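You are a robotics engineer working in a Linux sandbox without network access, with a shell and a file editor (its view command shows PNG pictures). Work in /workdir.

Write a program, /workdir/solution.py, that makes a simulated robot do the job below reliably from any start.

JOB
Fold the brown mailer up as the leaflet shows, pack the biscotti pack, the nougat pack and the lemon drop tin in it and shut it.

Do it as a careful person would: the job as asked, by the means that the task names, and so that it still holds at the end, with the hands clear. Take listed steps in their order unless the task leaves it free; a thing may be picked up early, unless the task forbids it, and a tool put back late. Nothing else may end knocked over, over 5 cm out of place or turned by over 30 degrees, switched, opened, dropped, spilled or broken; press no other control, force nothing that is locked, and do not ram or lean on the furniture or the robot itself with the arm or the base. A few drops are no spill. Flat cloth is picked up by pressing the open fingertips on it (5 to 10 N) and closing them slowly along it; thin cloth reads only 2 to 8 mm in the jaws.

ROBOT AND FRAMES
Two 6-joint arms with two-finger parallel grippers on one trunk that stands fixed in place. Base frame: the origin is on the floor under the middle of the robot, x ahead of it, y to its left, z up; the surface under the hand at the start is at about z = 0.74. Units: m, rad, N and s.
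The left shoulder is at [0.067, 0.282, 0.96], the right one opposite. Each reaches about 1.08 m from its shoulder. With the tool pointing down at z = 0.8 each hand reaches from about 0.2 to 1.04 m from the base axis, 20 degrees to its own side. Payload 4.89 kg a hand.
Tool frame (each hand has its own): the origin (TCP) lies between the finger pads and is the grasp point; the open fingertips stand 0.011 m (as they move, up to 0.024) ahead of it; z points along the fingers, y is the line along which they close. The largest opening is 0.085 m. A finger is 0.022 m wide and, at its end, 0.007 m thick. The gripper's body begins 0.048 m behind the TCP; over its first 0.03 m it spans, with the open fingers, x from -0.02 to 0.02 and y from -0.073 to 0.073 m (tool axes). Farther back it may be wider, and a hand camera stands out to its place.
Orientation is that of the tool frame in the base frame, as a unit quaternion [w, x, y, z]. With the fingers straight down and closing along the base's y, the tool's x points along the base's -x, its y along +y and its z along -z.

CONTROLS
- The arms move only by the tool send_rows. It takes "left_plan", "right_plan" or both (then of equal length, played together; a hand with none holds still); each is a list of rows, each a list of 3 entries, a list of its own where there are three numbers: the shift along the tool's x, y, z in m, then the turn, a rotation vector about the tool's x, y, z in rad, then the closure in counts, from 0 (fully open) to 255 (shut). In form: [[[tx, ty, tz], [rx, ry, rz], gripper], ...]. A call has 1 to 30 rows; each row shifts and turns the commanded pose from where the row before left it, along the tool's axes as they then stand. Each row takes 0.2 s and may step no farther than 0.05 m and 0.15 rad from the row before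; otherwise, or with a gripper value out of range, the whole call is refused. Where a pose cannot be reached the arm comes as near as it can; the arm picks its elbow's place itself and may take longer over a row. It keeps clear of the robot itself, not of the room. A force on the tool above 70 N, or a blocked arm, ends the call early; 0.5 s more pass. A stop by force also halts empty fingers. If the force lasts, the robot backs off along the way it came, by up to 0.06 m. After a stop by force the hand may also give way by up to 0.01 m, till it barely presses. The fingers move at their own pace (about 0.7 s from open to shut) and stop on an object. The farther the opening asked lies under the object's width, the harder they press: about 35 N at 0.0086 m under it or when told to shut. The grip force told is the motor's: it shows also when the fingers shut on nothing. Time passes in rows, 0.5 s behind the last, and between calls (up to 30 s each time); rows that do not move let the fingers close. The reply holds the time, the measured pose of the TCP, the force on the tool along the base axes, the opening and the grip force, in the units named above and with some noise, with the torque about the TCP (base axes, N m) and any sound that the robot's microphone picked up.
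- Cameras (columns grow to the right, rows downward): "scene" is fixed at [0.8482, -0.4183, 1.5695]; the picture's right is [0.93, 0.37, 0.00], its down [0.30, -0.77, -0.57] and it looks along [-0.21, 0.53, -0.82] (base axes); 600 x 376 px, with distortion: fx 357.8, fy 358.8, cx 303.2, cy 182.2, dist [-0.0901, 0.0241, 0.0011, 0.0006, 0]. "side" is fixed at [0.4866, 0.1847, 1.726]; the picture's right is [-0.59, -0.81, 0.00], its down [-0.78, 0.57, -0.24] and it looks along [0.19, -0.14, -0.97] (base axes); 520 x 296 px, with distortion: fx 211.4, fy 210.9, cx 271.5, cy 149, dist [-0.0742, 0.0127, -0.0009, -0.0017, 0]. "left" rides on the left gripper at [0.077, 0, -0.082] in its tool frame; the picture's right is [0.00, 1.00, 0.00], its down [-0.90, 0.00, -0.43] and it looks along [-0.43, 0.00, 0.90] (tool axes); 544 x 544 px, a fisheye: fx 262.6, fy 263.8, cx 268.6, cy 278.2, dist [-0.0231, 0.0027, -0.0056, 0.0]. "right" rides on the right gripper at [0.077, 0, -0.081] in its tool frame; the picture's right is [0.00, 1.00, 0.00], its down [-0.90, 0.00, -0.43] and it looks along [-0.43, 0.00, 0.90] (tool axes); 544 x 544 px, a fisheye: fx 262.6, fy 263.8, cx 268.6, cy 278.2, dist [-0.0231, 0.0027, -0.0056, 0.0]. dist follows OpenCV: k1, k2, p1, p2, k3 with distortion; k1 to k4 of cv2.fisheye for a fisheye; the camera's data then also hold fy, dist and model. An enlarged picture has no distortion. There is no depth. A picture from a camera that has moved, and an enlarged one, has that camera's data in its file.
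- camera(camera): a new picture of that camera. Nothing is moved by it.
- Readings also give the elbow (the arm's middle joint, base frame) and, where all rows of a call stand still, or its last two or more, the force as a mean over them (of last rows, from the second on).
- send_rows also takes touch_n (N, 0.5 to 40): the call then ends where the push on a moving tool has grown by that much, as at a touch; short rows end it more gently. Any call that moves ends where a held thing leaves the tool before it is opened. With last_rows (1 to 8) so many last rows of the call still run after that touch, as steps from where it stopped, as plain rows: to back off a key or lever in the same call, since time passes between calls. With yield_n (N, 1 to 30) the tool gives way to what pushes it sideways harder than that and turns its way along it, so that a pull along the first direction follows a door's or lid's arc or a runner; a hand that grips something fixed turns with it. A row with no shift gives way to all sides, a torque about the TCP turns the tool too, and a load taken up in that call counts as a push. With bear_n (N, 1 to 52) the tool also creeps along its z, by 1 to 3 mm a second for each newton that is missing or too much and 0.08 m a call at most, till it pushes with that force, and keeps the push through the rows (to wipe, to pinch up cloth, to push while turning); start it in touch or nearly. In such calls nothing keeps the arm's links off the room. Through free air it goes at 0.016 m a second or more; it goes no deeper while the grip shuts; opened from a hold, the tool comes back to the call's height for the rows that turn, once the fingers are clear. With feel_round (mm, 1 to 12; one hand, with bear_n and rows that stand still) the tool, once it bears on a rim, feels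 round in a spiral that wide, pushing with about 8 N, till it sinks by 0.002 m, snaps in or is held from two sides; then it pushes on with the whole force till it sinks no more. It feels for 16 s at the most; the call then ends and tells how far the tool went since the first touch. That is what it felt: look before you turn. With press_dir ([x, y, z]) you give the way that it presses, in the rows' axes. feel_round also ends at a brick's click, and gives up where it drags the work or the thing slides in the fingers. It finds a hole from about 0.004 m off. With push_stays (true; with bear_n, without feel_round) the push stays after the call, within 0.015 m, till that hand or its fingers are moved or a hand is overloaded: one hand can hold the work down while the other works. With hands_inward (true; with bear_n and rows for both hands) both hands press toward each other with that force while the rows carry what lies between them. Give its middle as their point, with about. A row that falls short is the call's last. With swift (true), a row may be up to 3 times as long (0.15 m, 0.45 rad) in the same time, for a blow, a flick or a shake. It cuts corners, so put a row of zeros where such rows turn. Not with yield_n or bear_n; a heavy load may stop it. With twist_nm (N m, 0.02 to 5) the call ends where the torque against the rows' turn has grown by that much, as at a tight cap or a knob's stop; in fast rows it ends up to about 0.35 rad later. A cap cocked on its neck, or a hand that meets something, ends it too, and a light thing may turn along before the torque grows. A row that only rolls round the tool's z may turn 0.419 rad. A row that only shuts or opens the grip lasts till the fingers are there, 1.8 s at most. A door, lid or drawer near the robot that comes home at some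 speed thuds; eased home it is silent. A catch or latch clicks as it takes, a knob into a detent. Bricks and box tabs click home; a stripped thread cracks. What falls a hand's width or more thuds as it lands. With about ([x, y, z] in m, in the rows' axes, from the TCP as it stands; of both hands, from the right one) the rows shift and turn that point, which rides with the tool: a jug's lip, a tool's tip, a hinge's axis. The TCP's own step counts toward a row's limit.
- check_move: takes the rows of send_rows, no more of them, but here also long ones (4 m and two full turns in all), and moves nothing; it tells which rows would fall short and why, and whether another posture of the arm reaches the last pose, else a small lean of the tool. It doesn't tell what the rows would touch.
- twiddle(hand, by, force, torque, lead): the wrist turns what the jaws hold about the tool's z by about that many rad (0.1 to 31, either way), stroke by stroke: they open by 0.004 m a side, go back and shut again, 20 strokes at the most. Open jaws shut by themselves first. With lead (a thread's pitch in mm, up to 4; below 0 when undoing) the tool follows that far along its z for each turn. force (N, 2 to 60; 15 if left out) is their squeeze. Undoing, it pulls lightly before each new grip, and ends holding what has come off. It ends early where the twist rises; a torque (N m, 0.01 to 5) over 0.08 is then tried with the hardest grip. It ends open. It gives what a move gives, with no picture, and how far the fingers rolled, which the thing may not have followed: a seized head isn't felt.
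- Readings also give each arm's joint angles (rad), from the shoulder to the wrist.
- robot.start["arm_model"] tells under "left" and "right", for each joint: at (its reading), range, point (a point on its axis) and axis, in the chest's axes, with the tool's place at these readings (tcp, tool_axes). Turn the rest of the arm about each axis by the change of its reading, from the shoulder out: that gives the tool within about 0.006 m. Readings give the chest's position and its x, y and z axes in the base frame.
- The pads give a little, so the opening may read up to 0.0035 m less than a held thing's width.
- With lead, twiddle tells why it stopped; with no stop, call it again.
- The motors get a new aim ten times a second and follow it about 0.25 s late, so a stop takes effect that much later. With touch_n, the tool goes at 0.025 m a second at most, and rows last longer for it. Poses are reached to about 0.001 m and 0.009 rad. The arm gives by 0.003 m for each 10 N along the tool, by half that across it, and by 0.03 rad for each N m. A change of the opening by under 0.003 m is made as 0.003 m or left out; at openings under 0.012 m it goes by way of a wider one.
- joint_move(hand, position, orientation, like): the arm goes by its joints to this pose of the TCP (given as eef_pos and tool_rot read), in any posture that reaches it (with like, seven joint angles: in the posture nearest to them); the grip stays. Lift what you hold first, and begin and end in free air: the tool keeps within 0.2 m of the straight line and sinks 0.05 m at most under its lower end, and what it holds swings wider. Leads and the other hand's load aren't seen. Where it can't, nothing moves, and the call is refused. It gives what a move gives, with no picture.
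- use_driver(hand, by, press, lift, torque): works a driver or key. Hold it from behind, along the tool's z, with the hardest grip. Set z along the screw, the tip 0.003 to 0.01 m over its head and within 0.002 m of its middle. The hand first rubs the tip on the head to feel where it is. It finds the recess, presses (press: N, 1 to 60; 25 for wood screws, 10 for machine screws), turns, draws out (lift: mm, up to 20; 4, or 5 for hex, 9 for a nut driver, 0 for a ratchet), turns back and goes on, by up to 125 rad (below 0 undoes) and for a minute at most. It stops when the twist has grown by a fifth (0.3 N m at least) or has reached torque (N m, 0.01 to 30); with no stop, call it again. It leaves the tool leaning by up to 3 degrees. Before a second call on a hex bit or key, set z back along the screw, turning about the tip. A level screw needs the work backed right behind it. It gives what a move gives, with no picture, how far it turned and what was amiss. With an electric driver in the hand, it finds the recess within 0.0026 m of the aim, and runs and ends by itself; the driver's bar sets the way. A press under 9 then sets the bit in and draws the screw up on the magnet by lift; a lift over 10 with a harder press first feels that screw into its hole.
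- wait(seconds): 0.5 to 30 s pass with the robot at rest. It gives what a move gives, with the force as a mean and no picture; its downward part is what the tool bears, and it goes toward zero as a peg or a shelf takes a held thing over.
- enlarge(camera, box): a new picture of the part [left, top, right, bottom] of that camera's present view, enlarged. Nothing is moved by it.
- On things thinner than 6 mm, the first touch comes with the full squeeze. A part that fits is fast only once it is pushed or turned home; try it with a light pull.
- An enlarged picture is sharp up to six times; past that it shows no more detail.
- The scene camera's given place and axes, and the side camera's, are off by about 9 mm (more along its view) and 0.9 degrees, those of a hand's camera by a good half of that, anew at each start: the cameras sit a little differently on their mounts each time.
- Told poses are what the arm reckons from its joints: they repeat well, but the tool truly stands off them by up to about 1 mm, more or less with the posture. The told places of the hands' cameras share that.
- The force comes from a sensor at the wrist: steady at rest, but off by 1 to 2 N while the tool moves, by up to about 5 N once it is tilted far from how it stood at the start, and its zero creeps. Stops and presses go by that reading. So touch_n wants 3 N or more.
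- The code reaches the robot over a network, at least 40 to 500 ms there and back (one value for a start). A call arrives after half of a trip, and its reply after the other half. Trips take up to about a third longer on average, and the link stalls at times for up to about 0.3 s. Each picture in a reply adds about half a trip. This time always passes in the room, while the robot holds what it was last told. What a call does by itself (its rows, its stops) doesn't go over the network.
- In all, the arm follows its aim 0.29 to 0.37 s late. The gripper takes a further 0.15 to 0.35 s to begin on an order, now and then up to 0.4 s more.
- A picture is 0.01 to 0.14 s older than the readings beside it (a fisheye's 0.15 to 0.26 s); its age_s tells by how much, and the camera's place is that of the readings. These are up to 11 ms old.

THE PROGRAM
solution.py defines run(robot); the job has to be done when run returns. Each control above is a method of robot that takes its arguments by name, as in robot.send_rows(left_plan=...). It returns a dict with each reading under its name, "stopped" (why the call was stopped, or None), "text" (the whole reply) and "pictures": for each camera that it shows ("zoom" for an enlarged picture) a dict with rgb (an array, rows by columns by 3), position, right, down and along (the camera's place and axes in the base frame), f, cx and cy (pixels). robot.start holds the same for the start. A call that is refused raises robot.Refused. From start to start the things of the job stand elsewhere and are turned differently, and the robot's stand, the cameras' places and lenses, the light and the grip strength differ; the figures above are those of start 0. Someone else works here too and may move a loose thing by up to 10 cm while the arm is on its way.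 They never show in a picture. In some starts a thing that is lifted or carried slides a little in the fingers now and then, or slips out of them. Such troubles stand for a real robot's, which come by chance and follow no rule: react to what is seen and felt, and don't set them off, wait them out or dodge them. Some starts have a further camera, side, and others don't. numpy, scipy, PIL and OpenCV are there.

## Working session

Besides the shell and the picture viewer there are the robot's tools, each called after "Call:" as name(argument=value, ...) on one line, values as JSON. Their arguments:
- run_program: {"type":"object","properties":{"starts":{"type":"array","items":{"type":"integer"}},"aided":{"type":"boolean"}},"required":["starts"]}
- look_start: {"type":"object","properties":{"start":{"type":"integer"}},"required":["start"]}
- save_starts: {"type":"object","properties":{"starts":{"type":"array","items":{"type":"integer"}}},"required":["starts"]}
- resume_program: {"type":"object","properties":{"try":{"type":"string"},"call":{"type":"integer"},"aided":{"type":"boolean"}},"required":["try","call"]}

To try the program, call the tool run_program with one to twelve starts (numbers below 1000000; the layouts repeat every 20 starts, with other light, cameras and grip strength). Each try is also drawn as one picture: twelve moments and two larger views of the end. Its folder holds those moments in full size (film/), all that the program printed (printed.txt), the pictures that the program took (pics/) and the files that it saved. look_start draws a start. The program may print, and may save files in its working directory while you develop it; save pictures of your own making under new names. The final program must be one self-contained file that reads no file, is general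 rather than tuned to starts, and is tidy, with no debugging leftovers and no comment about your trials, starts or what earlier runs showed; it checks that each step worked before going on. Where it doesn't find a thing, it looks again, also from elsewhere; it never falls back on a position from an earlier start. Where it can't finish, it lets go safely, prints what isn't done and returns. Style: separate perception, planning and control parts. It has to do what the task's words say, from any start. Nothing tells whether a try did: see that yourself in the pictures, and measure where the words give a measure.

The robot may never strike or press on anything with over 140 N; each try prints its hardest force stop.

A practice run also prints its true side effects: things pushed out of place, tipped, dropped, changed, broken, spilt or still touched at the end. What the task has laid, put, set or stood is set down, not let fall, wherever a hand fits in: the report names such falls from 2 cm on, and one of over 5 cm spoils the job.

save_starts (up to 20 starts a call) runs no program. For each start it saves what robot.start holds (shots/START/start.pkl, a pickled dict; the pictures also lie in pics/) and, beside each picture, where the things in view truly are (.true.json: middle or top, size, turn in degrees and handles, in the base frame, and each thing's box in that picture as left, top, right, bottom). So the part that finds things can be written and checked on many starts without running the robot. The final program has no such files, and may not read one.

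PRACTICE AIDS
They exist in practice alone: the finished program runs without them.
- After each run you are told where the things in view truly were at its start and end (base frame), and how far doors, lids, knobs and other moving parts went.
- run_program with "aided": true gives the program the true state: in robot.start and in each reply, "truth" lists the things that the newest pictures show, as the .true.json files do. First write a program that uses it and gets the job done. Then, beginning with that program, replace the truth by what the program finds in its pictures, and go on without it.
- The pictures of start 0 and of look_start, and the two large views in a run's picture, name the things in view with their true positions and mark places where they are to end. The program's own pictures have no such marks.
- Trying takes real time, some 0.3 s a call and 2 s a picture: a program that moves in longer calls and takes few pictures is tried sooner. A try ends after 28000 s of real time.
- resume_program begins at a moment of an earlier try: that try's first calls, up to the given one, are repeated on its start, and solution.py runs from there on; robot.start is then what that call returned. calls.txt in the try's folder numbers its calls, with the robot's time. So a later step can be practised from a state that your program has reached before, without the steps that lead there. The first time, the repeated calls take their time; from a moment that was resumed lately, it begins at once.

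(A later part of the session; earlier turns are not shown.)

```bash
cd /workdir; mkdir -p dev; cat > dev/base.py <<'EOF'
import numpy as np, cv2
from scipy.spatial.transform import Rotation as Rot

def q2R(q): return Rot.from_quat([q[1],q[2],q[3],q[0]]).as_matrix()
def R2q(R):
    q=Rot.from_matrix(R).as_quat(); return [q[3],q[0],q[1],q[2]]
def unit(v): v=np.asarray(v,float); return v/np.linalg.norm(v)
def frame(z,x):
    z=unit(z); x=np.asarray(x,float); x=unit(x-z*(x@z)); return np.column_stack([x,np.cross(z,x),z])
class Arms:
    def __init__(s,robot):
        s.r=robot; s.last=robot.start
        s.p={h:np.array(robot.start[h+'_eef_pos']) for h in('left','right')}
        s.R={h:q2R(robot.start[h+'_tool_rot']) for h in('left','right')}
        s.g={'left':0,'right':0}
    def rows(s,h,way,step=0.04,turn=0.13):
        p,R=s.p[h].copy(),s.R[h].copy(); out=[]
        for (p1,R1,g) in way:
            p1=np.array(p1,float)
            rv=Rot.from_matrix(R.T@R1).as_rotvec()
            n=max(1,int(np.ceil(max(np.linalg.norm(p1-p)/step,np.linalg.norm(rv)/turn))))
            d=(p1-p)/n
            for i in range(n):
                out.append([(R.T@d).tolist(),(rv/n).tolist(),int(g)])
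                p=p+d; R=R@Rot.from_rotvec(rv/n).as_matrix()
        return out
    def go(s,h,p,R=None,g=None,step=0.04,**kw):
        R=s.R[h] if R is None else R; g=s.g[h] if g is None else g
        rows=s.rows(h,[(p,R,g)],step)
        for i in range(0,len(rows),30):
            s.last=s.r.send_rows(**{h+'_plan':rows[i:i+30]},**kw)
            if s.last['stopped']: break
        s.p[h]=np.array(p,float); s.R[h]=R; s.g[h]=g
        if s.last['stopped']:
            print('stopped',s.last['stopped'])
            s.p[h]=np.array(s.last[h+'_eef_pos']); s.R[h]=q2R(s.last[h+'_tool_rot'])
        return s.last
EOF
cat dev/base.py > solution.py; cat >> solution.py <<'EOF'
def run(robot):
    A=Arms(robot)
    print(robot.start.get('truth'))
    D=np.diag([-1.,1,-1])
    r=robot.enlarge(camera='scene',box=[300,10,500,180])
    A.go('left',[0.5,0.4,1.1],D)
    # look at leaflet
    z=unit([0.6,0,-0.8])
    r=A.go('right',[0.68,-0.06,1.02],frame(z,[-1,0,0]))
    print(r['text'], list(r['pictures']))
    robot.camera(camera='right')
    A.go('right',[0.68,-0.06,0.98],frame(unit([0.5,0,-0.8]),[-1,0,0]))
    robot.enlarge(camera='right',box=[100,30,440,370])
    A.go('right',[0.62,-0.06,0.96],frame(unit([-0.43,0,-0.9]),[-1,0,0]))
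    robot.camera(camera='right')
    robot.enlarge(camera='right',box=[100,100,440,440])
EOF
```

```text
(no output)
```

Call:
run_program(starts=[14], aided=true)

```text
start 14: the program ran to its end; ended at 11 s after 9 calls; force stops 0; side effects: none; picture: runs/002_start14/film.png
truly, at the start (base frame, m): brown mailer middle [0.603, -0.061, 0.741], turned -94.0 degrees; biscotti pack middle [0.499, 0.212, 0.751], turned -28.0 degrees; brown mailer inside top [0.607, -0.061, 0.743], turned -94.0 degrees; nougat pack middle [0.679, 0.192, 0.749], turned -55.0 degrees; lemon drop tin middle [0.482, -0.339, 0.75], turned 53.0 degrees; brown mailer left inner wall middle [0.617, 0.13, 0.741], turned to 0.0 degrees (shut 90.0, open 0.0); brown mailer left wall top middle [0.614, 0.098, 0.741], turned to 0.0 degrees (shut 90.0, open 0.0); brown mailer left outer wall middle [0.612, 0.066, 0.741], turned to -0.0 degrees (shut 90.0, open 0.0); brown mailer left back ear middle [0.693, 0.052, 0.741], turned to 0.0 degrees (shut 90.0, open 0.0); brown mailer right inner wall middle [0.59, -0.252, 0.741], turned to 0.0 degrees (shut 90.0, open 0.0); brown mailer left front ear middle [0.53, 0.063, 0.741], turned to -0.0 degrees (shut 90.0, open 0.0); brown mailer right wall top middle [0.592, -0.221, 0.741], turned to 0.0 degrees (shut 90.0, open 0.0); brown mailer right outer wall middle [0.594, -0.188, 0.741], turned to -0.0 degrees (shut 90.0, open 0.0); brown mailer right back ear middle [0.676, -0.185, 0.741], turned to 0.0 degrees (shut 90.0, open 0.0); brown mailer left lid wing middle [0.775, 0.035, 0.741], turned to 0.0 degrees (shut 90.0, open 0.0); brown mailer right front ear middle [0.513, -0.174, 0.741], turned to -0.0 degrees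 (shut 90.0, open 0.0)
truly, at the end (base frame, m): brown mailer middle [0.603, -0.061, 0.741], turned -94.0 degrees; biscotti pack middle [0.499, 0.212, 0.751], turned -28.0 degrees; brown mailer inside top [0.607, -0.061, 0.743], turned -94.0 degrees; nougat pack middle [0.679, 0.192, 0.749], turned -55.0 degrees; lemon drop tin middle [0.482, -0.339, 0.75], turned 53.0 degrees; brown mailer back wall middle [0.686, -0.067, 0.741], turned to -0.0 degrees (shut 90.0, open 0.0); brown mailer front wall middle [0.521, -0.055, 0.741], turned to 0.0 degrees (shut 90.0, open 0.0); brown mailer left outer wall middle [0.612, 0.066, 0.741], turned to -0.0 degrees (shut 90.0, open 0.0); brown mailer right outer wall middle [0.594, -0.188, 0.741], turned to -0.0 degrees (shut 90.0, open 0.0); brown mailer left back ear middle [0.693, 0.052, 0.741], turned to 0.0 degrees (shut 90.0, open 0.0); brown mailer right back ear middle [0.676, -0.185, 0.741], turned to 0.0 degrees (shut 90.0, open 0.0); brown mailer lid middle [0.767, -0.073, 0.741], turned to -0.0 degrees (shut 90.0, open 0.0); brown mailer left front ear middle [0.53, 0.063, 0.741], turned to -0.0 degrees (shut 90.0, open 0.0); brown mailer right front ear middle [0.513, -0.174, 0.741], turned to -0.0 degrees (shut 90.0, open 0.0); brown mailer left wall top middle [0.614, 0.098, 0.741], turned to 0.0 degrees (shut 90.0, open 0.0); brown mailer right wall top middle [0.592, -0.221, 0.741], turned to 0.0 degrees (shut 90.0, open 0.0)
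truly, parts that move: brown mailer left inner wall turns from 90 (shut) to 0 (open) degrees: 0 at the start, 0 to 0 on the way, 0 at the end; brown mailer left wall top turns from 90 (shut) to 0 (open) degrees: 0 at the start, 0 to 0 on the way, 0 at the end; brown mailer left outer wall turns from 90 (shut) to 0 (open) degrees: -0 at the start, -0 to -0 on the way, -0 at the end; brown mailer left back ear turns from 90 (shut) to 0 (open) degrees: 0 at the start, 0 to 0 on the way, 0 at the end; brown mailer right inner wall turns from 90 (shut) to 0 (open) degrees: 0 at the start, 0 to 0 on the way, 0 at the end; brown mailer left front ear turns from 90 (shut) to 0 (open) degrees: -0 at the start, -0 to -0 on the way, -0 at the end; brown mailer right wall top turns from 90 (shut) to 0 (open) degrees: 0 at the start, 0 to 0 on the way, 0 at the end; brown mailer right outer wall turns from 90 (shut) to 0 (open) degrees: -0 at the start, -0 to -0 on the way, -0 at the end
693, 0.052, 0.741], 'handles': [[0.69, 0.07, 0.741]], 'moves': 'turns', 'axis': [1.0, -0.07, 0.0], 'pivot': [0.693, 0.028, 0.741], 'now': 0.0, 'shut_open': [90.0, 0.0]}, {'name': 'brown mailer right inner wall', 'centre': [0.59, -0.252, 0.741], 'handles': [[0.588, -0.273, 0.741]], 'moves': 'turns', 'axis': [-1.0, 0.07, 0.0], 'pivot': [0.592, -0.224, 0.741], 'now': 0.0, 'shut_open': [90.0, 0.0]}, {'name': 'brown mailer left front ear', 'centre': [0.53, 0.063, 0.741], 'handles': [[0.535, 0.081, 0.741]], 'moves': 'turns', 'axis': [1.0, -0.07, 0.0], 'pivot': [0.526, 0.039, 0.741], 'now': -0.0, 'shut_open': [90.0, 0.0]}, {'name': 'brown mailer right wall top', 'centre': [0.592, -0.221, 0.741], 'moves': 'turns', 'axis': [-1.0, 0.07, 0.0], 'pivot': [0.592, -0.217, 0.741], 'now': 0.0, 'shut_open': [90.0, 0.0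]}, {'name': 'brown mailer right outer wall', 'centre': [0.594, -0.188, 0.741], 'moves': 'turns', 'axis': [-1.0, 0.07, 0.0], 'pivot': [0.596, -0.159, 0.741], 'now': -0.0, 'shut_open': [90.0, 0.0]}, {'name': 'brown mailer right back ear', 'centre': [0.676, -0.185, 0.741], 'handles': [[0.671, -0.203, 0.741]], 'moves': 'turns', 'axis': [-1.0, 0.07, 0.0], 'pivot': [0.68, -0.162, 0.741], 'now': 0.0, 'shut_open': [90.0, 0.0]}, {'name': 'brown mailer left lid wing', 'centre': [0.775, 0.035, 0.741], 'handles': [[0.788, 0.054, 0.741]], 'moves': 'turns', 'axis': [1.0, -0.07, 0.0], 'pivot': [0.772, 0.014, 0.741], 'now': 0.0, 'shut_open': [90.0, 0.0]}, {'name': 'brown mailer right front ear', 'centre': [0.513, -0.174, 0.741], 'handles': [[0.516, -0.192, 0.741]], 'moves': 'turns', 'axis': [-1.0, 0.07, 0.0], 'pivot': [0.513, -0.15, 0.741], 'now': -0.0, 'shut_open': [90.0, 0.0]}]
time: 4.9
left_eef_pos: [0.4994, 0.3995, 1.1001]
left_tool_rot: [0.0, 0.0, 1.0, 0.0]
left_contact_force: [-0.1, -0.2, -0.4]
left_ft_torque: [0.02, -0.01, 0.01]
left_opening: 0.0853
left_finger_force: 0.0
left_joint angles: [-0.264, -0.168, 0.0, 1.834, 1.665, 1.571, -0.264]
left_elbow: [-0.0071, 0.395, 1.3791]
right_eef_pos: [0.679, -0.0601, 1.0204]
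right_tool_rot: [0.315, 0.002, 0.949, -0.003]
right_contact_force: [-1.3, 0.2, -0.2]
right_ft_torque: [0.0, -0.2, -0.01]
right_opening: 0.0853
right_finger_force: 0.1
right_joint angles: [0.424, 0.382, 0.0, 1.71, 2.688, 1.826, 0.349]
right_elbow: [0.202, -0.3479, 1.354]
right joints allow a turn about the tool's z of: [2.618, -3.316]
chest position: [-0.0001, -0.0003, 0.9599]
chest axes: [[1.0, 0.0001, 0.0], [-0.0001, 1.0, 0.0002], [0.0, -0.0002, 1.0]] []
```

```bash
cd /workdir; ls -R runs/002_start14; cat runs/002_start14/calls.txt
```

```text
runs/002_start14:
calls.txt
film
film.png
pics
printed.txt
solution.py

runs/002_start14/film:
00_0s.png
01_0s.png
02_5s.png
03_5s.png
04_5s.png
05_5s.png
06_10s.png
07_10s.png
08_10s.png
09_10s.png
10_11s.png
11_11s.png

runs/002_start14/pics:
000_left.json
000_left.png
000_right.json
000_right.png
000_scene.json
000_scene.png
000_side.json
000_side.png
001_zoom.json
001_zoom.png
004_right.json
004_right.png
007_zoom.json
007_zoom.png
009_right.json
009_right.png
011_zoom.json
011_zoom.png
1 0.2 s enlarge
2 2.5 s send_rows
3 4.9 s send_rows
4 5.2 s camera
5 6.8 s send_rows
6 7.2 s enlarge
7 10.0 s send_rows
8 10.4 s camera
9 10.9 s enlarge
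```

View /workdir/runs/002_start14/pics/007_zoom.png

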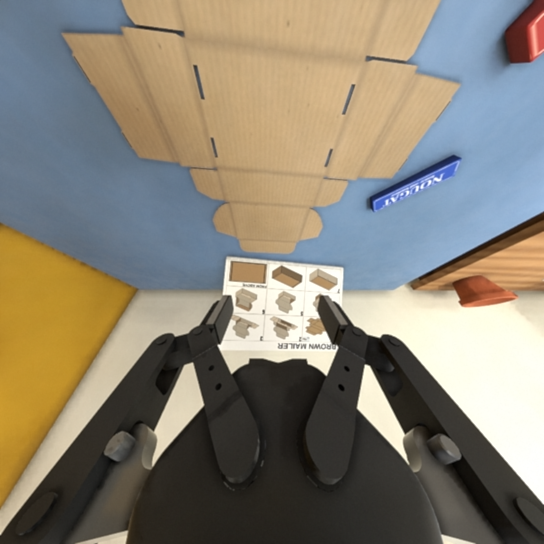

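View /workdir/runs/002_start14/pics/011_zoom.png

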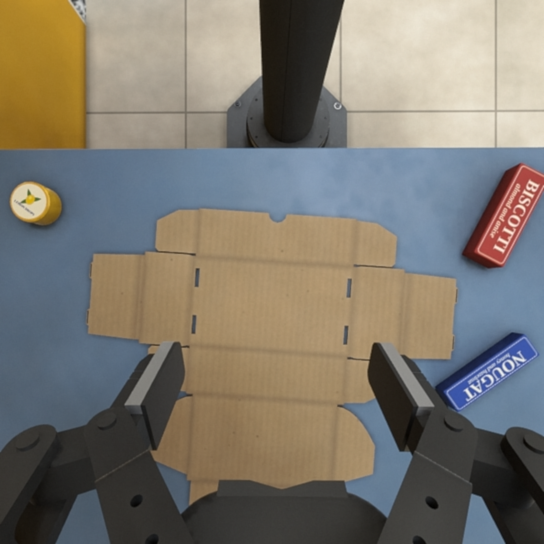

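View /workdir/runs/002_start14/pics/001_zoom.png

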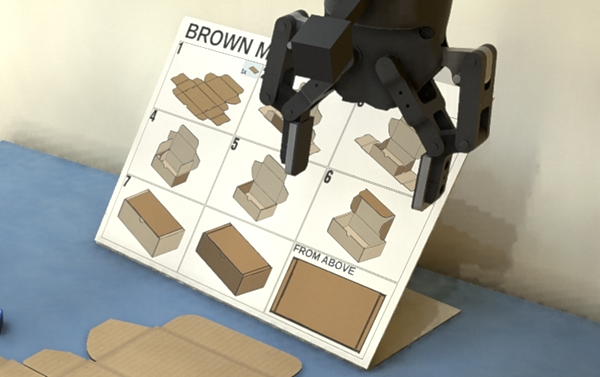

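```bash
cd /workdir; cat dev/base.py > solution.py; cat >> solution.py <<'EOF'
import json
def run(robot):
    A=Arms(robot)
    D=np.diag([-1.,1,-1])
    A.go('left',[0.5,0.4,1.1],D)
    A.go('right',[0.5,-0.3,1.15],D)
    r=robot.enlarge(camera='scene',box=[310,15,490,175])
    r=robot.enlarge(camera='scene',box=[325,20,415,100])
    r=robot.enlarge(camera='scene',box=[385,25,490,110])
    r=A.go('right',[0.72,-0.06,1.10],frame(unit([0.75,0,-0.6]),[-1,0,0]))
    r=robot.camera(camera='right')
    robot.enlarge(camera='right',box=[170,120,370,320])
    T={}
    for t in r['truth']: T[t['name']]=t
    # top views
    for x,y in [(0.66,-0.06),(0.82,-0.06)]:
        A.go('right',[x,y,1.0],frame(unit([-0.43,0,-0.9]),[-1,0,0]))
        r=robot.enlarge(camera='right',box=[130,60,410,340])
        for t in r['truth']: T[t['name']]=t
    for t in T.values(): print(json.dumps(t))
EOF
```

```text
(no output)
```

Call:
run_program(starts=[14], aided=true)

```text
start 14: the program ran to its end; ended at 16 s after 12 calls; force stops 0; side effects: none; picture: runs/003_start14/film.png
truly, at the start (base frame, m): brown mailer middle [0.603, -0.061, 0.741], turned -94.0 degrees; biscotti pack middle [0.499, 0.212, 0.751], turned -28.0 degrees; brown mailer inside top [0.607, -0.061, 0.743], turned -94.0 degrees; nougat pack middle [0.679, 0.192, 0.749], turned -55.0 degrees; lemon drop tin middle [0.482, -0.339, 0.75], turned 53.0 degrees; brown mailer left inner wall middle [0.617, 0.13, 0.741], turned to 0.0 degrees (shut 90.0, open 0.0); brown mailer left wall top middle [0.614, 0.098, 0.741], turned to 0.0 degrees (shut 90.0, open 0.0); brown mailer left outer wall middle [0.612, 0.066, 0.741], turned to -0.0 degrees (shut 90.0, open 0.0); brown mailer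 left back ear middle [0.693, 0.052, 0.741], turned to 0.0 degrees (shut 90.0, open 0.0); brown mailer right inner wall middle [0.59, -0.252, 0.741], turned to 0.0 degrees (shut 90.0, open 0.0); brown mailer left front ear middle [0.53, 0.063, 0.741], turned to -0.0 degrees (shut 90.0, open 0.0); brown mailer right wall top middle [0.592, -0.221, 0.741], turned to 0.0 degrees (shut 90.0, open 0.0); brown mailer right outer wall middle [0.594, -0.188, 0.741], turned to -0.0 degrees (shut 90.0, open 0.0); brown mailer right back ear middle [0.676, -0.185, 0.741], turned to 0.0 degrees (shut 90.0, open 0.0); brown mailer left lid wing middle [0.775, 0.035, 0.741], turned to 0.0 degrees (shut 90.0, open 0.0); brown mailer right front ear middle [0.513, -0.174, 0.741], turned to -0.0 degrees (shut 90.0, open 0.0)
truly, at the end (base frame, m): brown mailer middle [0.603, -0.061, 0.741], turned -94.0 degrees; biscotti pack middle [0.499, 0.212, 0.751], turned -28.0 degrees; brown mailer inside top [0.607, -0.061, 0.743], turned -94.0 degrees; nougat pack middle [0.679, 0.192, 0.749], turned -55.0 degrees; lemon drop tin middle [0.482, -0.339, 0.75], turned 53.0 degrees; brown mailer lid middle [0.767, -0.073, 0.741], turned to -0.0 degrees (shut 90.0, open 0.0); brown mailer back wall middle [0.686, -0.067, 0.741], turned to -0.0 degrees (shut 90.0, open 0.0); brown mailer left lid wing middle [0.775, 0.035, 0.741], turned to 0.0 degrees (shut 90.0, open 0.0); brown mailer tuck flap middle [0.845, -0.078, 0.741], turned to -0.0 degrees (shut 90.0, open 0.0); brown mailer left back ear middle [0.693, 0.052, 0.741], turned to 0.0 degrees (shut 90.0, open 0.0); brown mailer right lid wing middle [0.76, -0.181, 0.741], turned to 0.0 degrees (shut 90.0, open 0.0); brown mailer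 right back ear middle [0.676, -0.185, 0.741], turned to 0.0 degrees (shut 90.0, open 0.0); brown mailer left outer wall middle [0.612, 0.066, 0.741], turned to -0.0 degrees (shut 90.0, open 0.0); brown mailer right outer wall middle [0.594, -0.188, 0.741], turned to -0.0 degrees (shut 90.0, open 0.0); leaflet middle [1.016, -0.023, 0.873], turned -99.0 degrees; brown mailer left wall top middle [0.614, 0.098, 0.741], turned to 0.0 degrees (shut 90.0, open 0.0)
truly, parts that move: brown mailer left inner wall turns from 90 (shut) to 0 (open) degrees: 0 at the start, 0 to 0 on the way, 0 at the end; brown mailer left wall top turns from 90 (shut) to 0 (open) degrees: 0 at the start, 0 to 0 on the way, 0 at the end; brown mailer left outer wall turns from 90 (shut) to 0 (open) degrees: -0 at the start, -0 to -0 on the way, -0 at the end; brown mailer left back ear turns from 90 (shut) to 0 (open) degrees: 0 at the start, 0 to 0 on the way, 0 at the end; brown mailer right inner wall turns from 90 (shut) to 0 (open) degrees: 0 at the start, 0 to 0 on the way, 0 at the end; brown mailer left front ear turns from 90 (shut) to 0 (open) degrees: -0 at the start, -0 to -0 on the way, -0 at the end; brown mailer right wall top turns from 90 (shut) to 0 (open) degrees: 0 at the start, 0 to 0 on the way, 0 at the end; brown mailer right outer wall turns from 90 (shut) to 0 (open) degrees: -0 at the start, -0 to -0 on the way, -0 at the end
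"moves": "turns", "axis": [-0.07, -1.0, 0.0], "pivot": [0.657, -0.065, 0.741], "now": -0.0, "shut_open": [90.0, 0.0]}
{"name": "brown mailer lid", "centre": [0.767, -0.073, 0.741], "moves": "turns", "axis": [-0.07, -1.0, 0.0], "pivot": [0.715, -0.069, 0.741], "now": -0.0, "shut_open": [90.0, 0.0]}
{"name": "brown mailer left lid wing", "centre": [0.775, 0.035, 0.741], "handles": [[0.788, 0.054, 0.741]], "moves": "turns", "axis": [1.0, -0.07, 0.0], "pivot": [0.772, 0.014, 0.741], "now": 0.0, "shut_open": [90.0, 0.0]}
{"name": "brown mailer left back ear", "centre": [0.693, 0.052, 0.741], "handles": [[0.69, 0.07, 0.741]], "moves": "turns", "axis": [1.0, -0.07, 0.0], "pivot": [0.693, 0.028, 0.741], "now": 0.0, "shut_open": [90.0, 0.0]}
{"name": "brown mailer tuck flap", "centre": [0.845, -0.078, 0.741], "handles": [[0.862, -0.079, 0.741]], "moves": "turns", "axis": [-0.07, -1.0, 0.0], "pivot": [0.819, -0.076, 0.741], "now": -0.0, "shut_open": [90.0, 0.0]}
{"name": "brown mailer right lid wing", "centre": [0.76, -0.181, 0.741], "handles": [[0.77, -0.201, 0.741]], "moves": "turns", "axis": [-1.0, 0.07, 0.0], "pivot": [0.759, -0.159, 0.741], "now": 0.0, "shut_open": [90.0, 0.0]}
{"name": "brown mailer right back ear", "centre": [0.676, -0.185, 0.741], "handles": [[0.671, -0.203, 0.741]], "moves": "turns", "axis": [-1.0, 0.07, 0.0], "pivot": [0.68, -0.162, 0.741], "now": 0.0, "shut_open": [90.0, 0.0]}
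{"name": "brown mailer left outer wall", "centre": [0.612, 0.066, 0.741], "moves": "turns", "axis": [1.0, -0.07, 0.0], "pivot": [0.61, 0.037, 0.741], "now": -0.0, "shut_open": [90.0, 0.0]}
{"name": "brown mailer right outer wall", "centre": [0.594, -0.188, 0.741], "moves": "turns", "axis": [-1.0, 0.07, 0.0], "pivot": [0.596, -0.159, 0.741], "now": -0.0, "shut_open": [90.0, 0.0]}
{"name": "leaflet", "centre": [1.016, -0.023, 0.873], "size": [0.42, 0.193, 0.265], "yaw": -99.0, "tilt": 0, "foot_top_z": [0.74, 1.005]}
{"name": "brown mailer left wall top", "centre": [0.614, 0.098, 0.741], "moves": "turns", "axis": [1.0, -0.07, 0.0], "pivot": [0.614, 0.095, 0.741], "now": 0.0, "shut_open": [90.0, 0.0]}
{"name": "brown mailer front wall", "centre": [0.521, -0.055, 0.741], "moves": "turns", "axis": [0.07, 1.0, 0.0], "pivot": [0.549, -0.057, 0.741], "now": 0.0, "shut_open": [90.0, 0.0]}
{"name": "brown mailer right wall top", "centre": [0.592, -0.221, 0.741], "moves": "turns", "axis": [-1.0, 0.07, 0.0], "pivot": [0.592, -0.217, 0.741], "now": 0.0, "shut_open": [90.0, 0.0]}
```

```bash
cd /workdir; ls runs/003_start14/pics; cd runs/003_start14/pics; python3 -c "
import cv2,glob,numpy as np
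f=sorted(glob.glob('*zoom.png')); print(f,[cv2.imread(a).shape for a in f])
a=cv2.imread(f[0]); b=cv2.imread(f[3])[::-1,::-1]
a=cv2.resize(a,None,fx=1088/a.shape[0]*0.8,fy=1088/a.shape[0]*0.8,interpolation=cv2.INTER_CUBIC)
b=cv2.resize(b,(a.shape[0],a.shape[0]),interpolation=cv2.INTER_CUBIC)
cv2.imwrite('/workdir/tmp/a.png',np.hstack([a,b]))
"
```

```text
000_left.json
000_left.png
000_right.json
000_right.png
000_scene.json
000_scene.png
000_side.json
000_side.png
003_zoom.json
003_zoom.png
004_zoom.json
004_zoom.png
005_zoom.json
005_zoom.png
008_right.json
008_right.png
009_zoom.json
009_zoom.png
012_zoom.json
012_zoom.png
014_zoom.json
014_zoom.png
['003_zoom.png', '004_zoom.png', '005_zoom.png', '009_zoom.png', '012_zoom.png', '014_zoom.png'] [(377, 600, 3), (377, 600, 3), (377, 600, 3), (544, 544, 3), (544, 544, 3), (544, 544, 3)]
```

View /workdir/tmp/a.png

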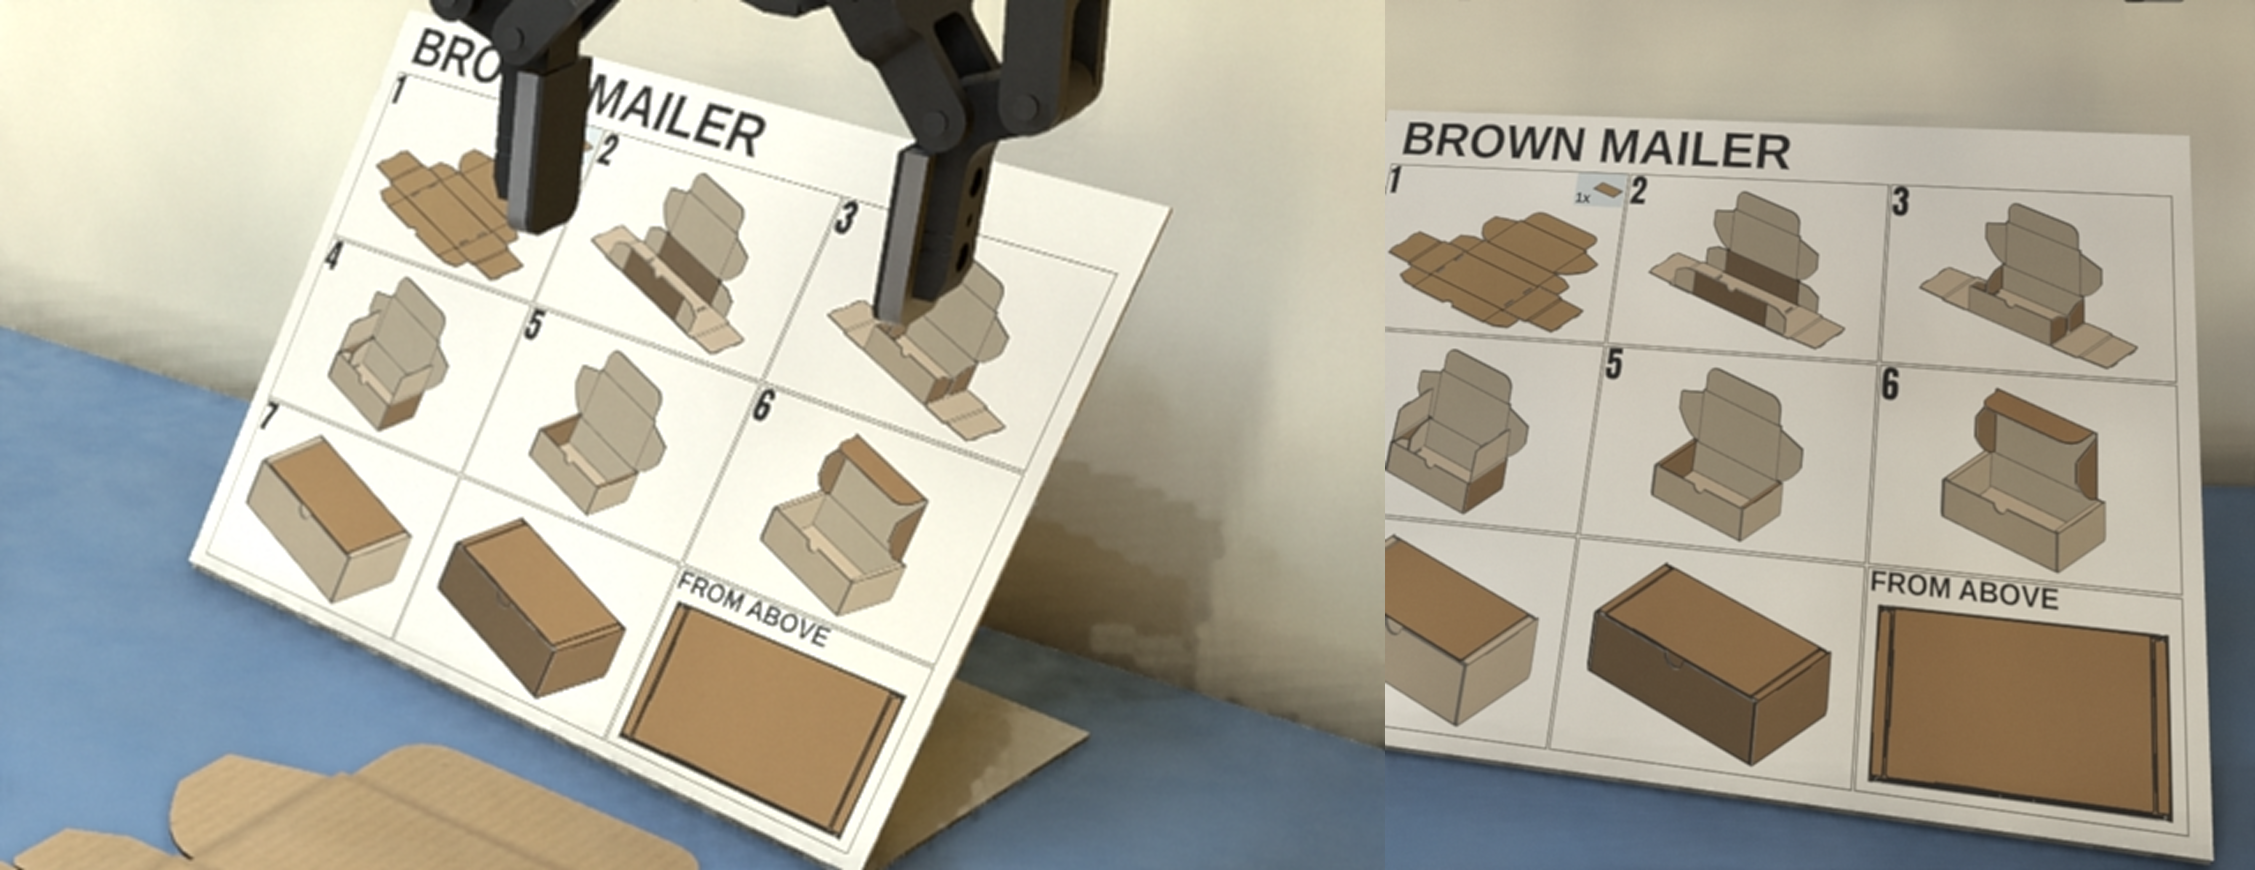

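```bash
cd /workdir; cat > dev/cam.py <<'EOF'
import numpy as np, cv2, json
def load(path):
    d=json.load(open(path+'.json')); d={k:(np.array(v) if isinstance(v,list) else v) for k,v in d.items()}
    d['rgb']=cv2.imread(path+'.png')[:,:,::-1].copy(); return d
def project(c,P):
    P=np.asarray(P,float)-c['position']
    x=P@c['right']; y=P@c['down']; z=P@c['along']
    m=c.get('model'); f=c['f']; fy=c.get('fy',f)
    if m=='fisheye':
        r=np.hypot(x,y)+1e-12; t=np.arctan2(r,z); k=c['dist']
        td=t*(1+k[0]*t**2+k[1]*t**4+k[2]*t**6+k[3]*t**8); u=x/r*td; v=y/r*td
    else:
        u=x/z; v=y/z
        if m=='radial':
            k1,k2,p1,p2,k3=c['dist']; r2=u*u+v*v; g=1+k1*r2+k2*r2**2+k3*r2**3
            u,v=u*g+2*p1*u*v+p2*(r2+2*u*u), v*g+p1*(r2+2*v*v)+2*p2*u*v
    return np.stack([f*u+c['cx'],fy*v+c['cy']],-1)
def rect(c,o,yaw,xr,yr,res,z=0.743):
    xs=np.arange(xr[0],xr[1],res); ys=np.arange(yr[1],yr[0],-res)
    X,Y=np.meshgrid(xs,ys); a=np.radians(yaw)
    P=np.stack([o[0]+X*np.cos(a)-Y*np.sin(a),o[1]+X*np.sin(a)+Y*np.cos(a),np.full_like(X,z)],-1)
    uv=project(c,P).astype(np.float32)
    return cv2.remap(c['rgb'],uv[...,0],uv[...,1],cv2.INTER_CUBIC)
EOF
cat runs/003_start14/pics/012_zoom.json; echo
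python3 - <<'EOF'
import sys; sys.path.insert(0,'dev')
from cam import *
import glob
# all pivots / handles in the mailer's frame, averaged over all starts
acc={}
for i in range(20):
    T={}
    for f in glob.glob(f'shots/{i}/pics/*.true.json'):
        for t in json.load(open(f))['things']: T[t['name']]=t
    m=T['brown mailer']; c=np.array(m['centre'])
    l=T.get('brown mailer left inner wall'); r=T.get('brown mailer right inner wall')
    a=np.radians(m['yaw'])
    if l and r:
        d=np.array(r['centre'])-l['centre']; a=np.arctan2(d[1],d[0])
    R=np.array([[np.cos(a),np.sin(a),0],[-np.sin(a),np.cos(a),0],[0,0,1]])
    for n,t in T.items():
        if 'pivot' in t:
            acc.setdefault(n,[]).append(np.r_[R@(t['centre']-c),R@(t['pivot']-c),R@(t.get('handles',[c])[0]-c),R@t['axis']])
for n in sorted(acc):
    v=np.mean(acc[n],0); print(f'{n[13:]:18s}',len(acc[n]),'centre',(v[:2]*1000).round(1),'pivot',(v[3:6]*1000).round(1),'handle',(v[6:8]*1000).round(1),v[9:].round(2))
ims=[]
for k in ('012','014'):
    c=load(f'runs/003_start14/pics/{k}_zoom')
    im=rect(c,[0.603,-0.061],-94,(-0.24,0.24),(-0.13,0.29),0.0004)[:,:,::-1].copy()
    for x in range(-24,25,2):
        u=int((x/100+0.24)/0.0004); cv2.line(im,(u,0),(u,12),(255,255,255),1); cv2.putText(im,str(x*10),(u-14,26),0,0.35,(255,255,255))
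    for y in range(-12,29,2):
        v=int((0.29-y/100)/0.0004); cv2.line(im,(0,v),(12,v),(255,255,255),1); cv2.putText(im,str(y*10),(14,v+4),0,0.35,(255,255,255))
    cv2.imwrite(f'tmp/r{k}.png',im)
EOF
```

```text
{"position": [0.6253, -0.0598, 1.1059], "right": [0.0014, 1.0, -0.0034], "down": [1.0, -0.0014, -0.0032], "along": [-0.0032, -0.0033, -1.0], "f": 314.7, "cx": 267.9, "cy": 441.6, "age_s": 0.258}
back wall          10 centre [ 0.1 83.2] pivot [-0.  53.9  0. ] handle [0. 0.] [1. 0. 0.]
front wall         15 centre [  0.  -82.8] pivot [ -0.  -54.1   0. ] handle [0. 0.] [-1. -0.  0.]
left back ear      14 centre [-118.6   81.7] pivot [-94.8  84.    0. ] handle [-136.8   77.7] [-0.  1.  0.]
left front ear     14 centre [-118.6  -81.9] pivot [-94.6 -83.7   0. ] handle [-136.9  -77.8] [-0.  1.  0.]
left inner wall    15 centre [-191.4   -0. ] pivot [-163.1    0.     0. ] handle [-212.3    0. ] [-0.  1.  0.]
left lid wing      11 centre [-108.  165.] pivot [-86.8 162.9   0. ] handle [-127.9  176.1] [-0.  1.  0.]
left outer wall    12 centre [-127.3   -0. ] pivot [-98.2  -0.    0. ] handle [0. 0.] [-0.  1.  0.]
left wall top      15 centre [-1.599e+02 -1.000e-01] pivot [-156.1    0.     0. ] handle [0. 0.] [-0.  1.  0.]
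lid                8 centre [ -0.3 164.4] pivot [-1.000e-01  1.118e+02  0.000e+00] handle [0. 0.] [1. 0. 0.]
right back ear     17 centre [118.6  81.6] pivot [95.  83.8  0. ] handle [136.9  77.7] [ 0. -1.  0.]
right front ear    14 centre [118.6 -81.8] pivot [ 94.9 -83.8   0. ] handle [137.1 -77.7] [ 0. -1.  0.]
right inner wall   18 centre [191.6   0. ] pivot [ 1.632e+02 -1.000e-01  0.000e+00] handle [212.4  -0. ] [ 0. -1.  0.]
right lid wing     13 centre [108.3 165.1] pivot [ 86.9 162.8   0. ] handle [127.9 176.2] [ 0. -1.  0.]
right outer wall   18 centre [127.5   0. ] pivot [98.4 -0.1  0. ] handle [0. 0.] [ 0. -1.  0.]
right wall top     18 centre [ 1.599e+02 -1.000e-01] pivot [156.4  -0.    0. ] handle [0. 0.] [ 0. -1.  0.]
tuck flap          6 centre [-1.000e-01  2.421e+02] pivot [ -0.  216.5   0. ] handle [1.000e-01 2.598e+02] [1. 0. 0.]
```

View /workdir/tmp/r012.png

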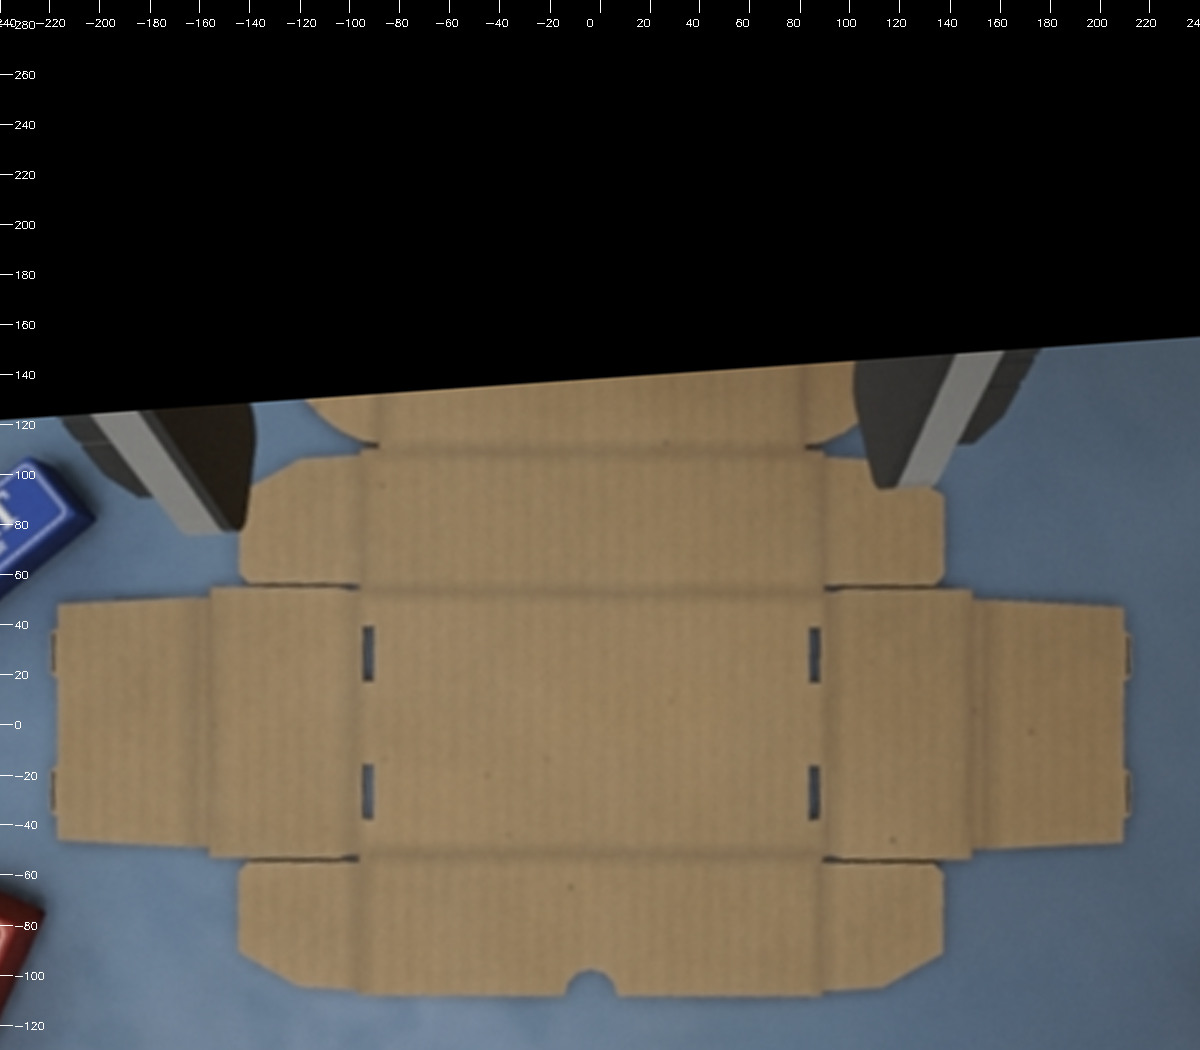

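View /workdir/tmp/r014.png

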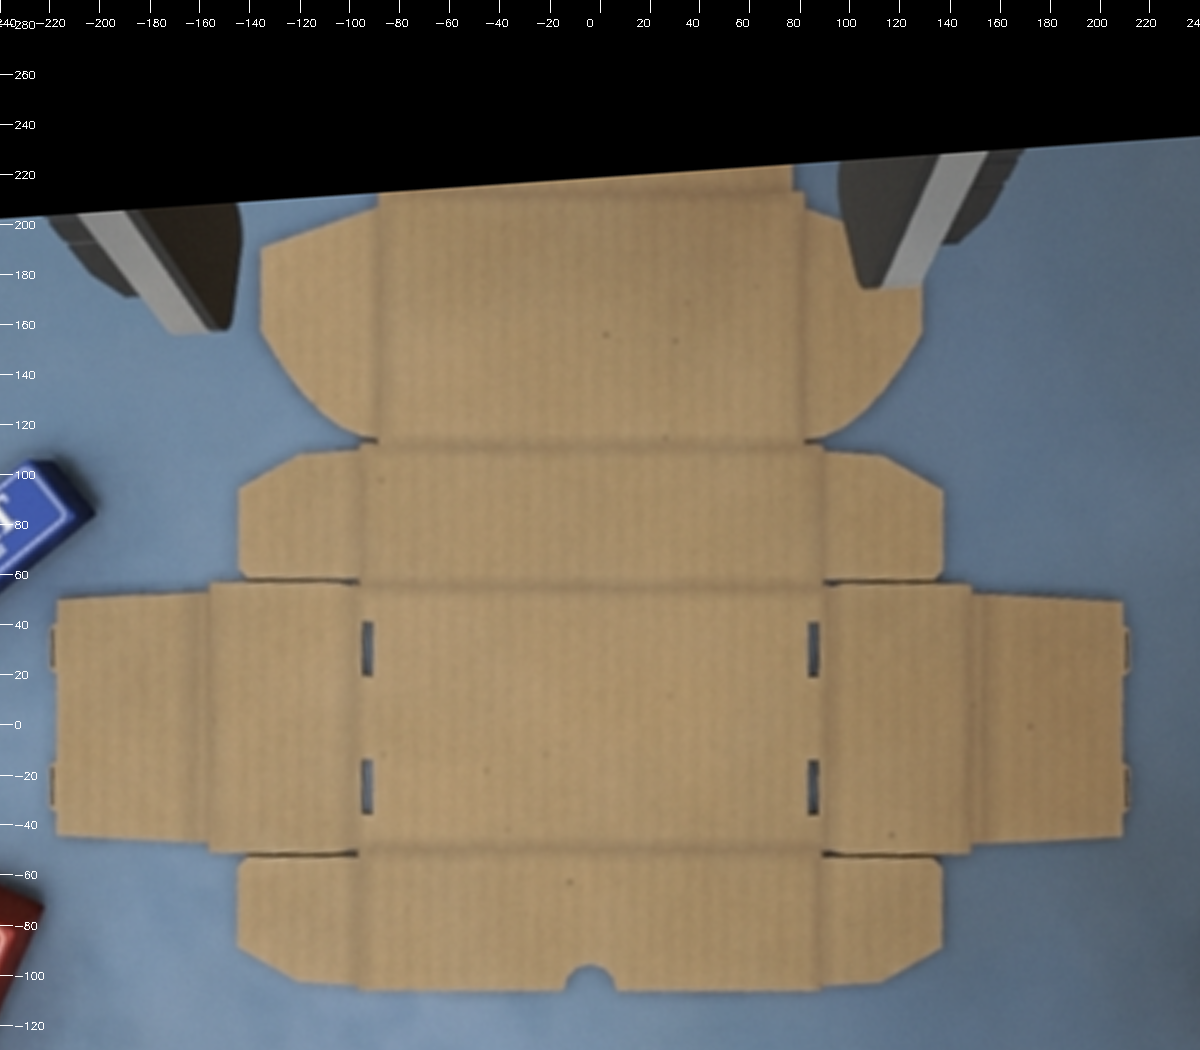

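```bash
cd /workdir; cat > dev/base.py <<'EOF'
import numpy as np, cv2
from scipy.spatial.transform import Rotation as Rot
np.set_printoptions(precision=4,suppress=True,linewidth=200)
def q2R(q): return Rot.from_quat([q[1],q[2],q[3],q[0]]).as_matrix()
def R2q(R):
    q=Rot.from_matrix(R).as_quat(); return [q[3],q[0],q[1],q[2]]
def unit(v): v=np.asarray(v,float); return v/np.linalg.norm(v)
def frame(z,x):
    z=unit(z); x=np.asarray(x,float); x=unit(x-z*(x@z)); return np.column_stack([x,np.cross(z,x),z])
def rz(a): return Rot.from_euler('z',a).as_matrix()
def rx(a): return Rot.from_euler('x',a).as_matrix()
def ry(a): return Rot.from_euler('y',a).as_matrix()
rad=np.radians
H=('left','right')
class Arms:
    def __init__(s,robot):
        s.r=robot; s.last=robot.start; s.p={}; s.R={}
        for h in H: s.sync(h)
        s.g={h:(0 if robot.start[h+'_opening']>0.08 else 255) for h in H}
        s.T={}
        s.note(robot.start)
    def note(s,r):
        for t in r.get('truth') or []: s.T[t['name'].replace('brown mailer ','')]=t
    def sync(s,h):
        s.p[h]=np.array(s.last[h+'_eef_pos']); s.R[h]=q2R(s.last[h+'_tool_rot'])
    def rows(s,h,way,step=0.04,turn=0.13):
        p,R=s.p[h].copy(),s.R[h].copy(); out=[]
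        for (p1,R1,g) in way:
            p1=np.array(p1,float)
            rv=Rot.from_matrix(R.T@R1).as_rotvec()
            n=max(1,int(np.ceil(max(np.linalg.norm(p1-p)/step,np.linalg.norm(rv)/turn))))
            d=(p1-p)/n
            for i in range(n):
                out.append([(R.T@d).tolist(),(rv/n).tolist(),int(g)])
                p=p+d; R=R@Rot.from_rotvec(rv/n).as_matrix()
        return out
    def path(s,h,way,step=0.04,**kw):
        rows=s.rows(h,way,step)
        for i in range(0,len(rows),30):
            s.last=s.r.send_rows(**{h+'_plan':rows[i:i+30]},**kw)
            if s.last['stopped']: break
        s.p[h]=np.array(way[-1][0],float); s.R[h]=way[-1][1]; s.g[h]=way[-1][2]
        if s.last['stopped']:
            print('stopped',s.last['stopped']); s.sync(h)
        s.note(s.last)
        return s.last
    def go(s,h,p,R=None,g=None,step=0.04,**kw):
        return s.path(h,[(p,s.R[h] if R is None else R,s.g[h] if g is None else g)],step,**kw)
    def bear(s,h,n,rows=3):
        s.last=s.r.send_rows(**{h+'_plan':[[[0,0,0],[0,0,0],s.g[h]]]*rows},bear_n=n,push_stays=True); s.sync(h)
        return s.last
    def look(s,cam='side',box=None):
        s.last=s.r.enlarge(camera=cam,box=box) if box else s.r.camera(camera=cam); s.note(s.last); return s.last
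    def angles(s):
        return {t['name'][13:]:t['now'] for t in s.last.get('truth') or [] if 'now' in t and abs(t['now'])>0.4}
class Box:
    def __init__(s,A):
        t=A.T['brown mailer']; s.o=np.array([*t['centre'][:2],0.74]); s.R=rz(rad(t['yaw']))
    def P(s,x,y,z): return s.o+s.R@np.array([x,y,z])/1000
    def inv(s,p): return s.R.T@(np.array(p)-s.o)*1000
    def tool(s,tip,z,x,g=255,off=(0,0,0)):
        R=s.R@frame(z,x)
        return s.P(*tip)-R@(np.array([0,0,TIP(g)])+np.array(off)/1000),R,g
def TIP(g): return 0.011+0.013*np.sin(np.pi/2*min(g,230)/230)
def show(A,B,h,tag=''):
    r=A.last; R=q2R(r[h+'_tool_rot']); tip=np.array(r[h+'_eef_pos'])+R[:,2]*TIP(A.g[h])
    m=A.T['brown mailer']
    print(tag,h[0],'t',r['time'],'tip',B.inv(tip).round(1),'err',((np.array(r[h+'_eef_pos'])-A.p[h])*1000).round(1),'F',(B.R.T@r[h+'_contact_force']).round(1),'Fo',(B.R.T@r[H[h=='left']+'_contact_force']).round(1),'box',B.inv(m['centre']).round(0),m['yaw'],A.angles())
EOF
cat dev/base.py > solution.py; cat >> solution.py <<'EOF'
def run(robot):
    A=Arms(robot); B=Box(A)
    zl=[0.5,0,-0.85]
    A.go('left',*B.tool((-50,25,100),zl,[0,-1,0]))
    A.go('left',*B.tool((-50,25,12),zl,[0,-1,0]))
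    r=A.go('left',*B.tool((-50,25,-5),zl,[0,-1,0]),touch_n=4); show(A,B,'left','touch'); print(r['text'])
    r=A.bear('left',15); show(A,B,'left','bear'); print(r['text'])
    zr=[0,0,-1]
    A.go('right',*B.tool((50,-135,60),zr,[0,-1,0]))
    A.go('right',*B.tool((50,-135,8),zr,[0,-1,0])); show(A,B,'right')
    A.go('right',*B.tool((50,-135,-5),zr,[0,-1,0]),touch_n=3); show(A,B,'right','table')
    A.last=robot.wait(seconds=0.5); show(A,B,'right','wait')
    A.look('scene',[220,170,380,300])
    for k in range(4):
        A.go('right',A.p['right']+[0,0,0.0005]); show(A,B,'right','up')
        if A.last['right_contact_force'][2]<0.7: break
    A.go('right',A.p['right']+B.R@[0,0.02,0],touch_n=3); show(A,B,'right','edge')
    A.look('scene',[220,170,380,300])
    p0=A.p['right'].copy()
    for a in (3,6,10,15,20,30,40,50,60):
        A.go('right',p0+B.R@[0,0.0575*(1-np.cos(rad(a)))+0.0005,0.0575*np.sin(rad(a))]); show(A,B,'right',f'a{a}')
    A.look('scene',[220,170,380,300])
    A.go('right',A.p['right']+B.R@[0,-0.04,0]); show(A,B,'right','back')
    A.look('scene',[220,170,380,300]); show(A,B,'right','back')
EOF
```

```text
(no output)
```

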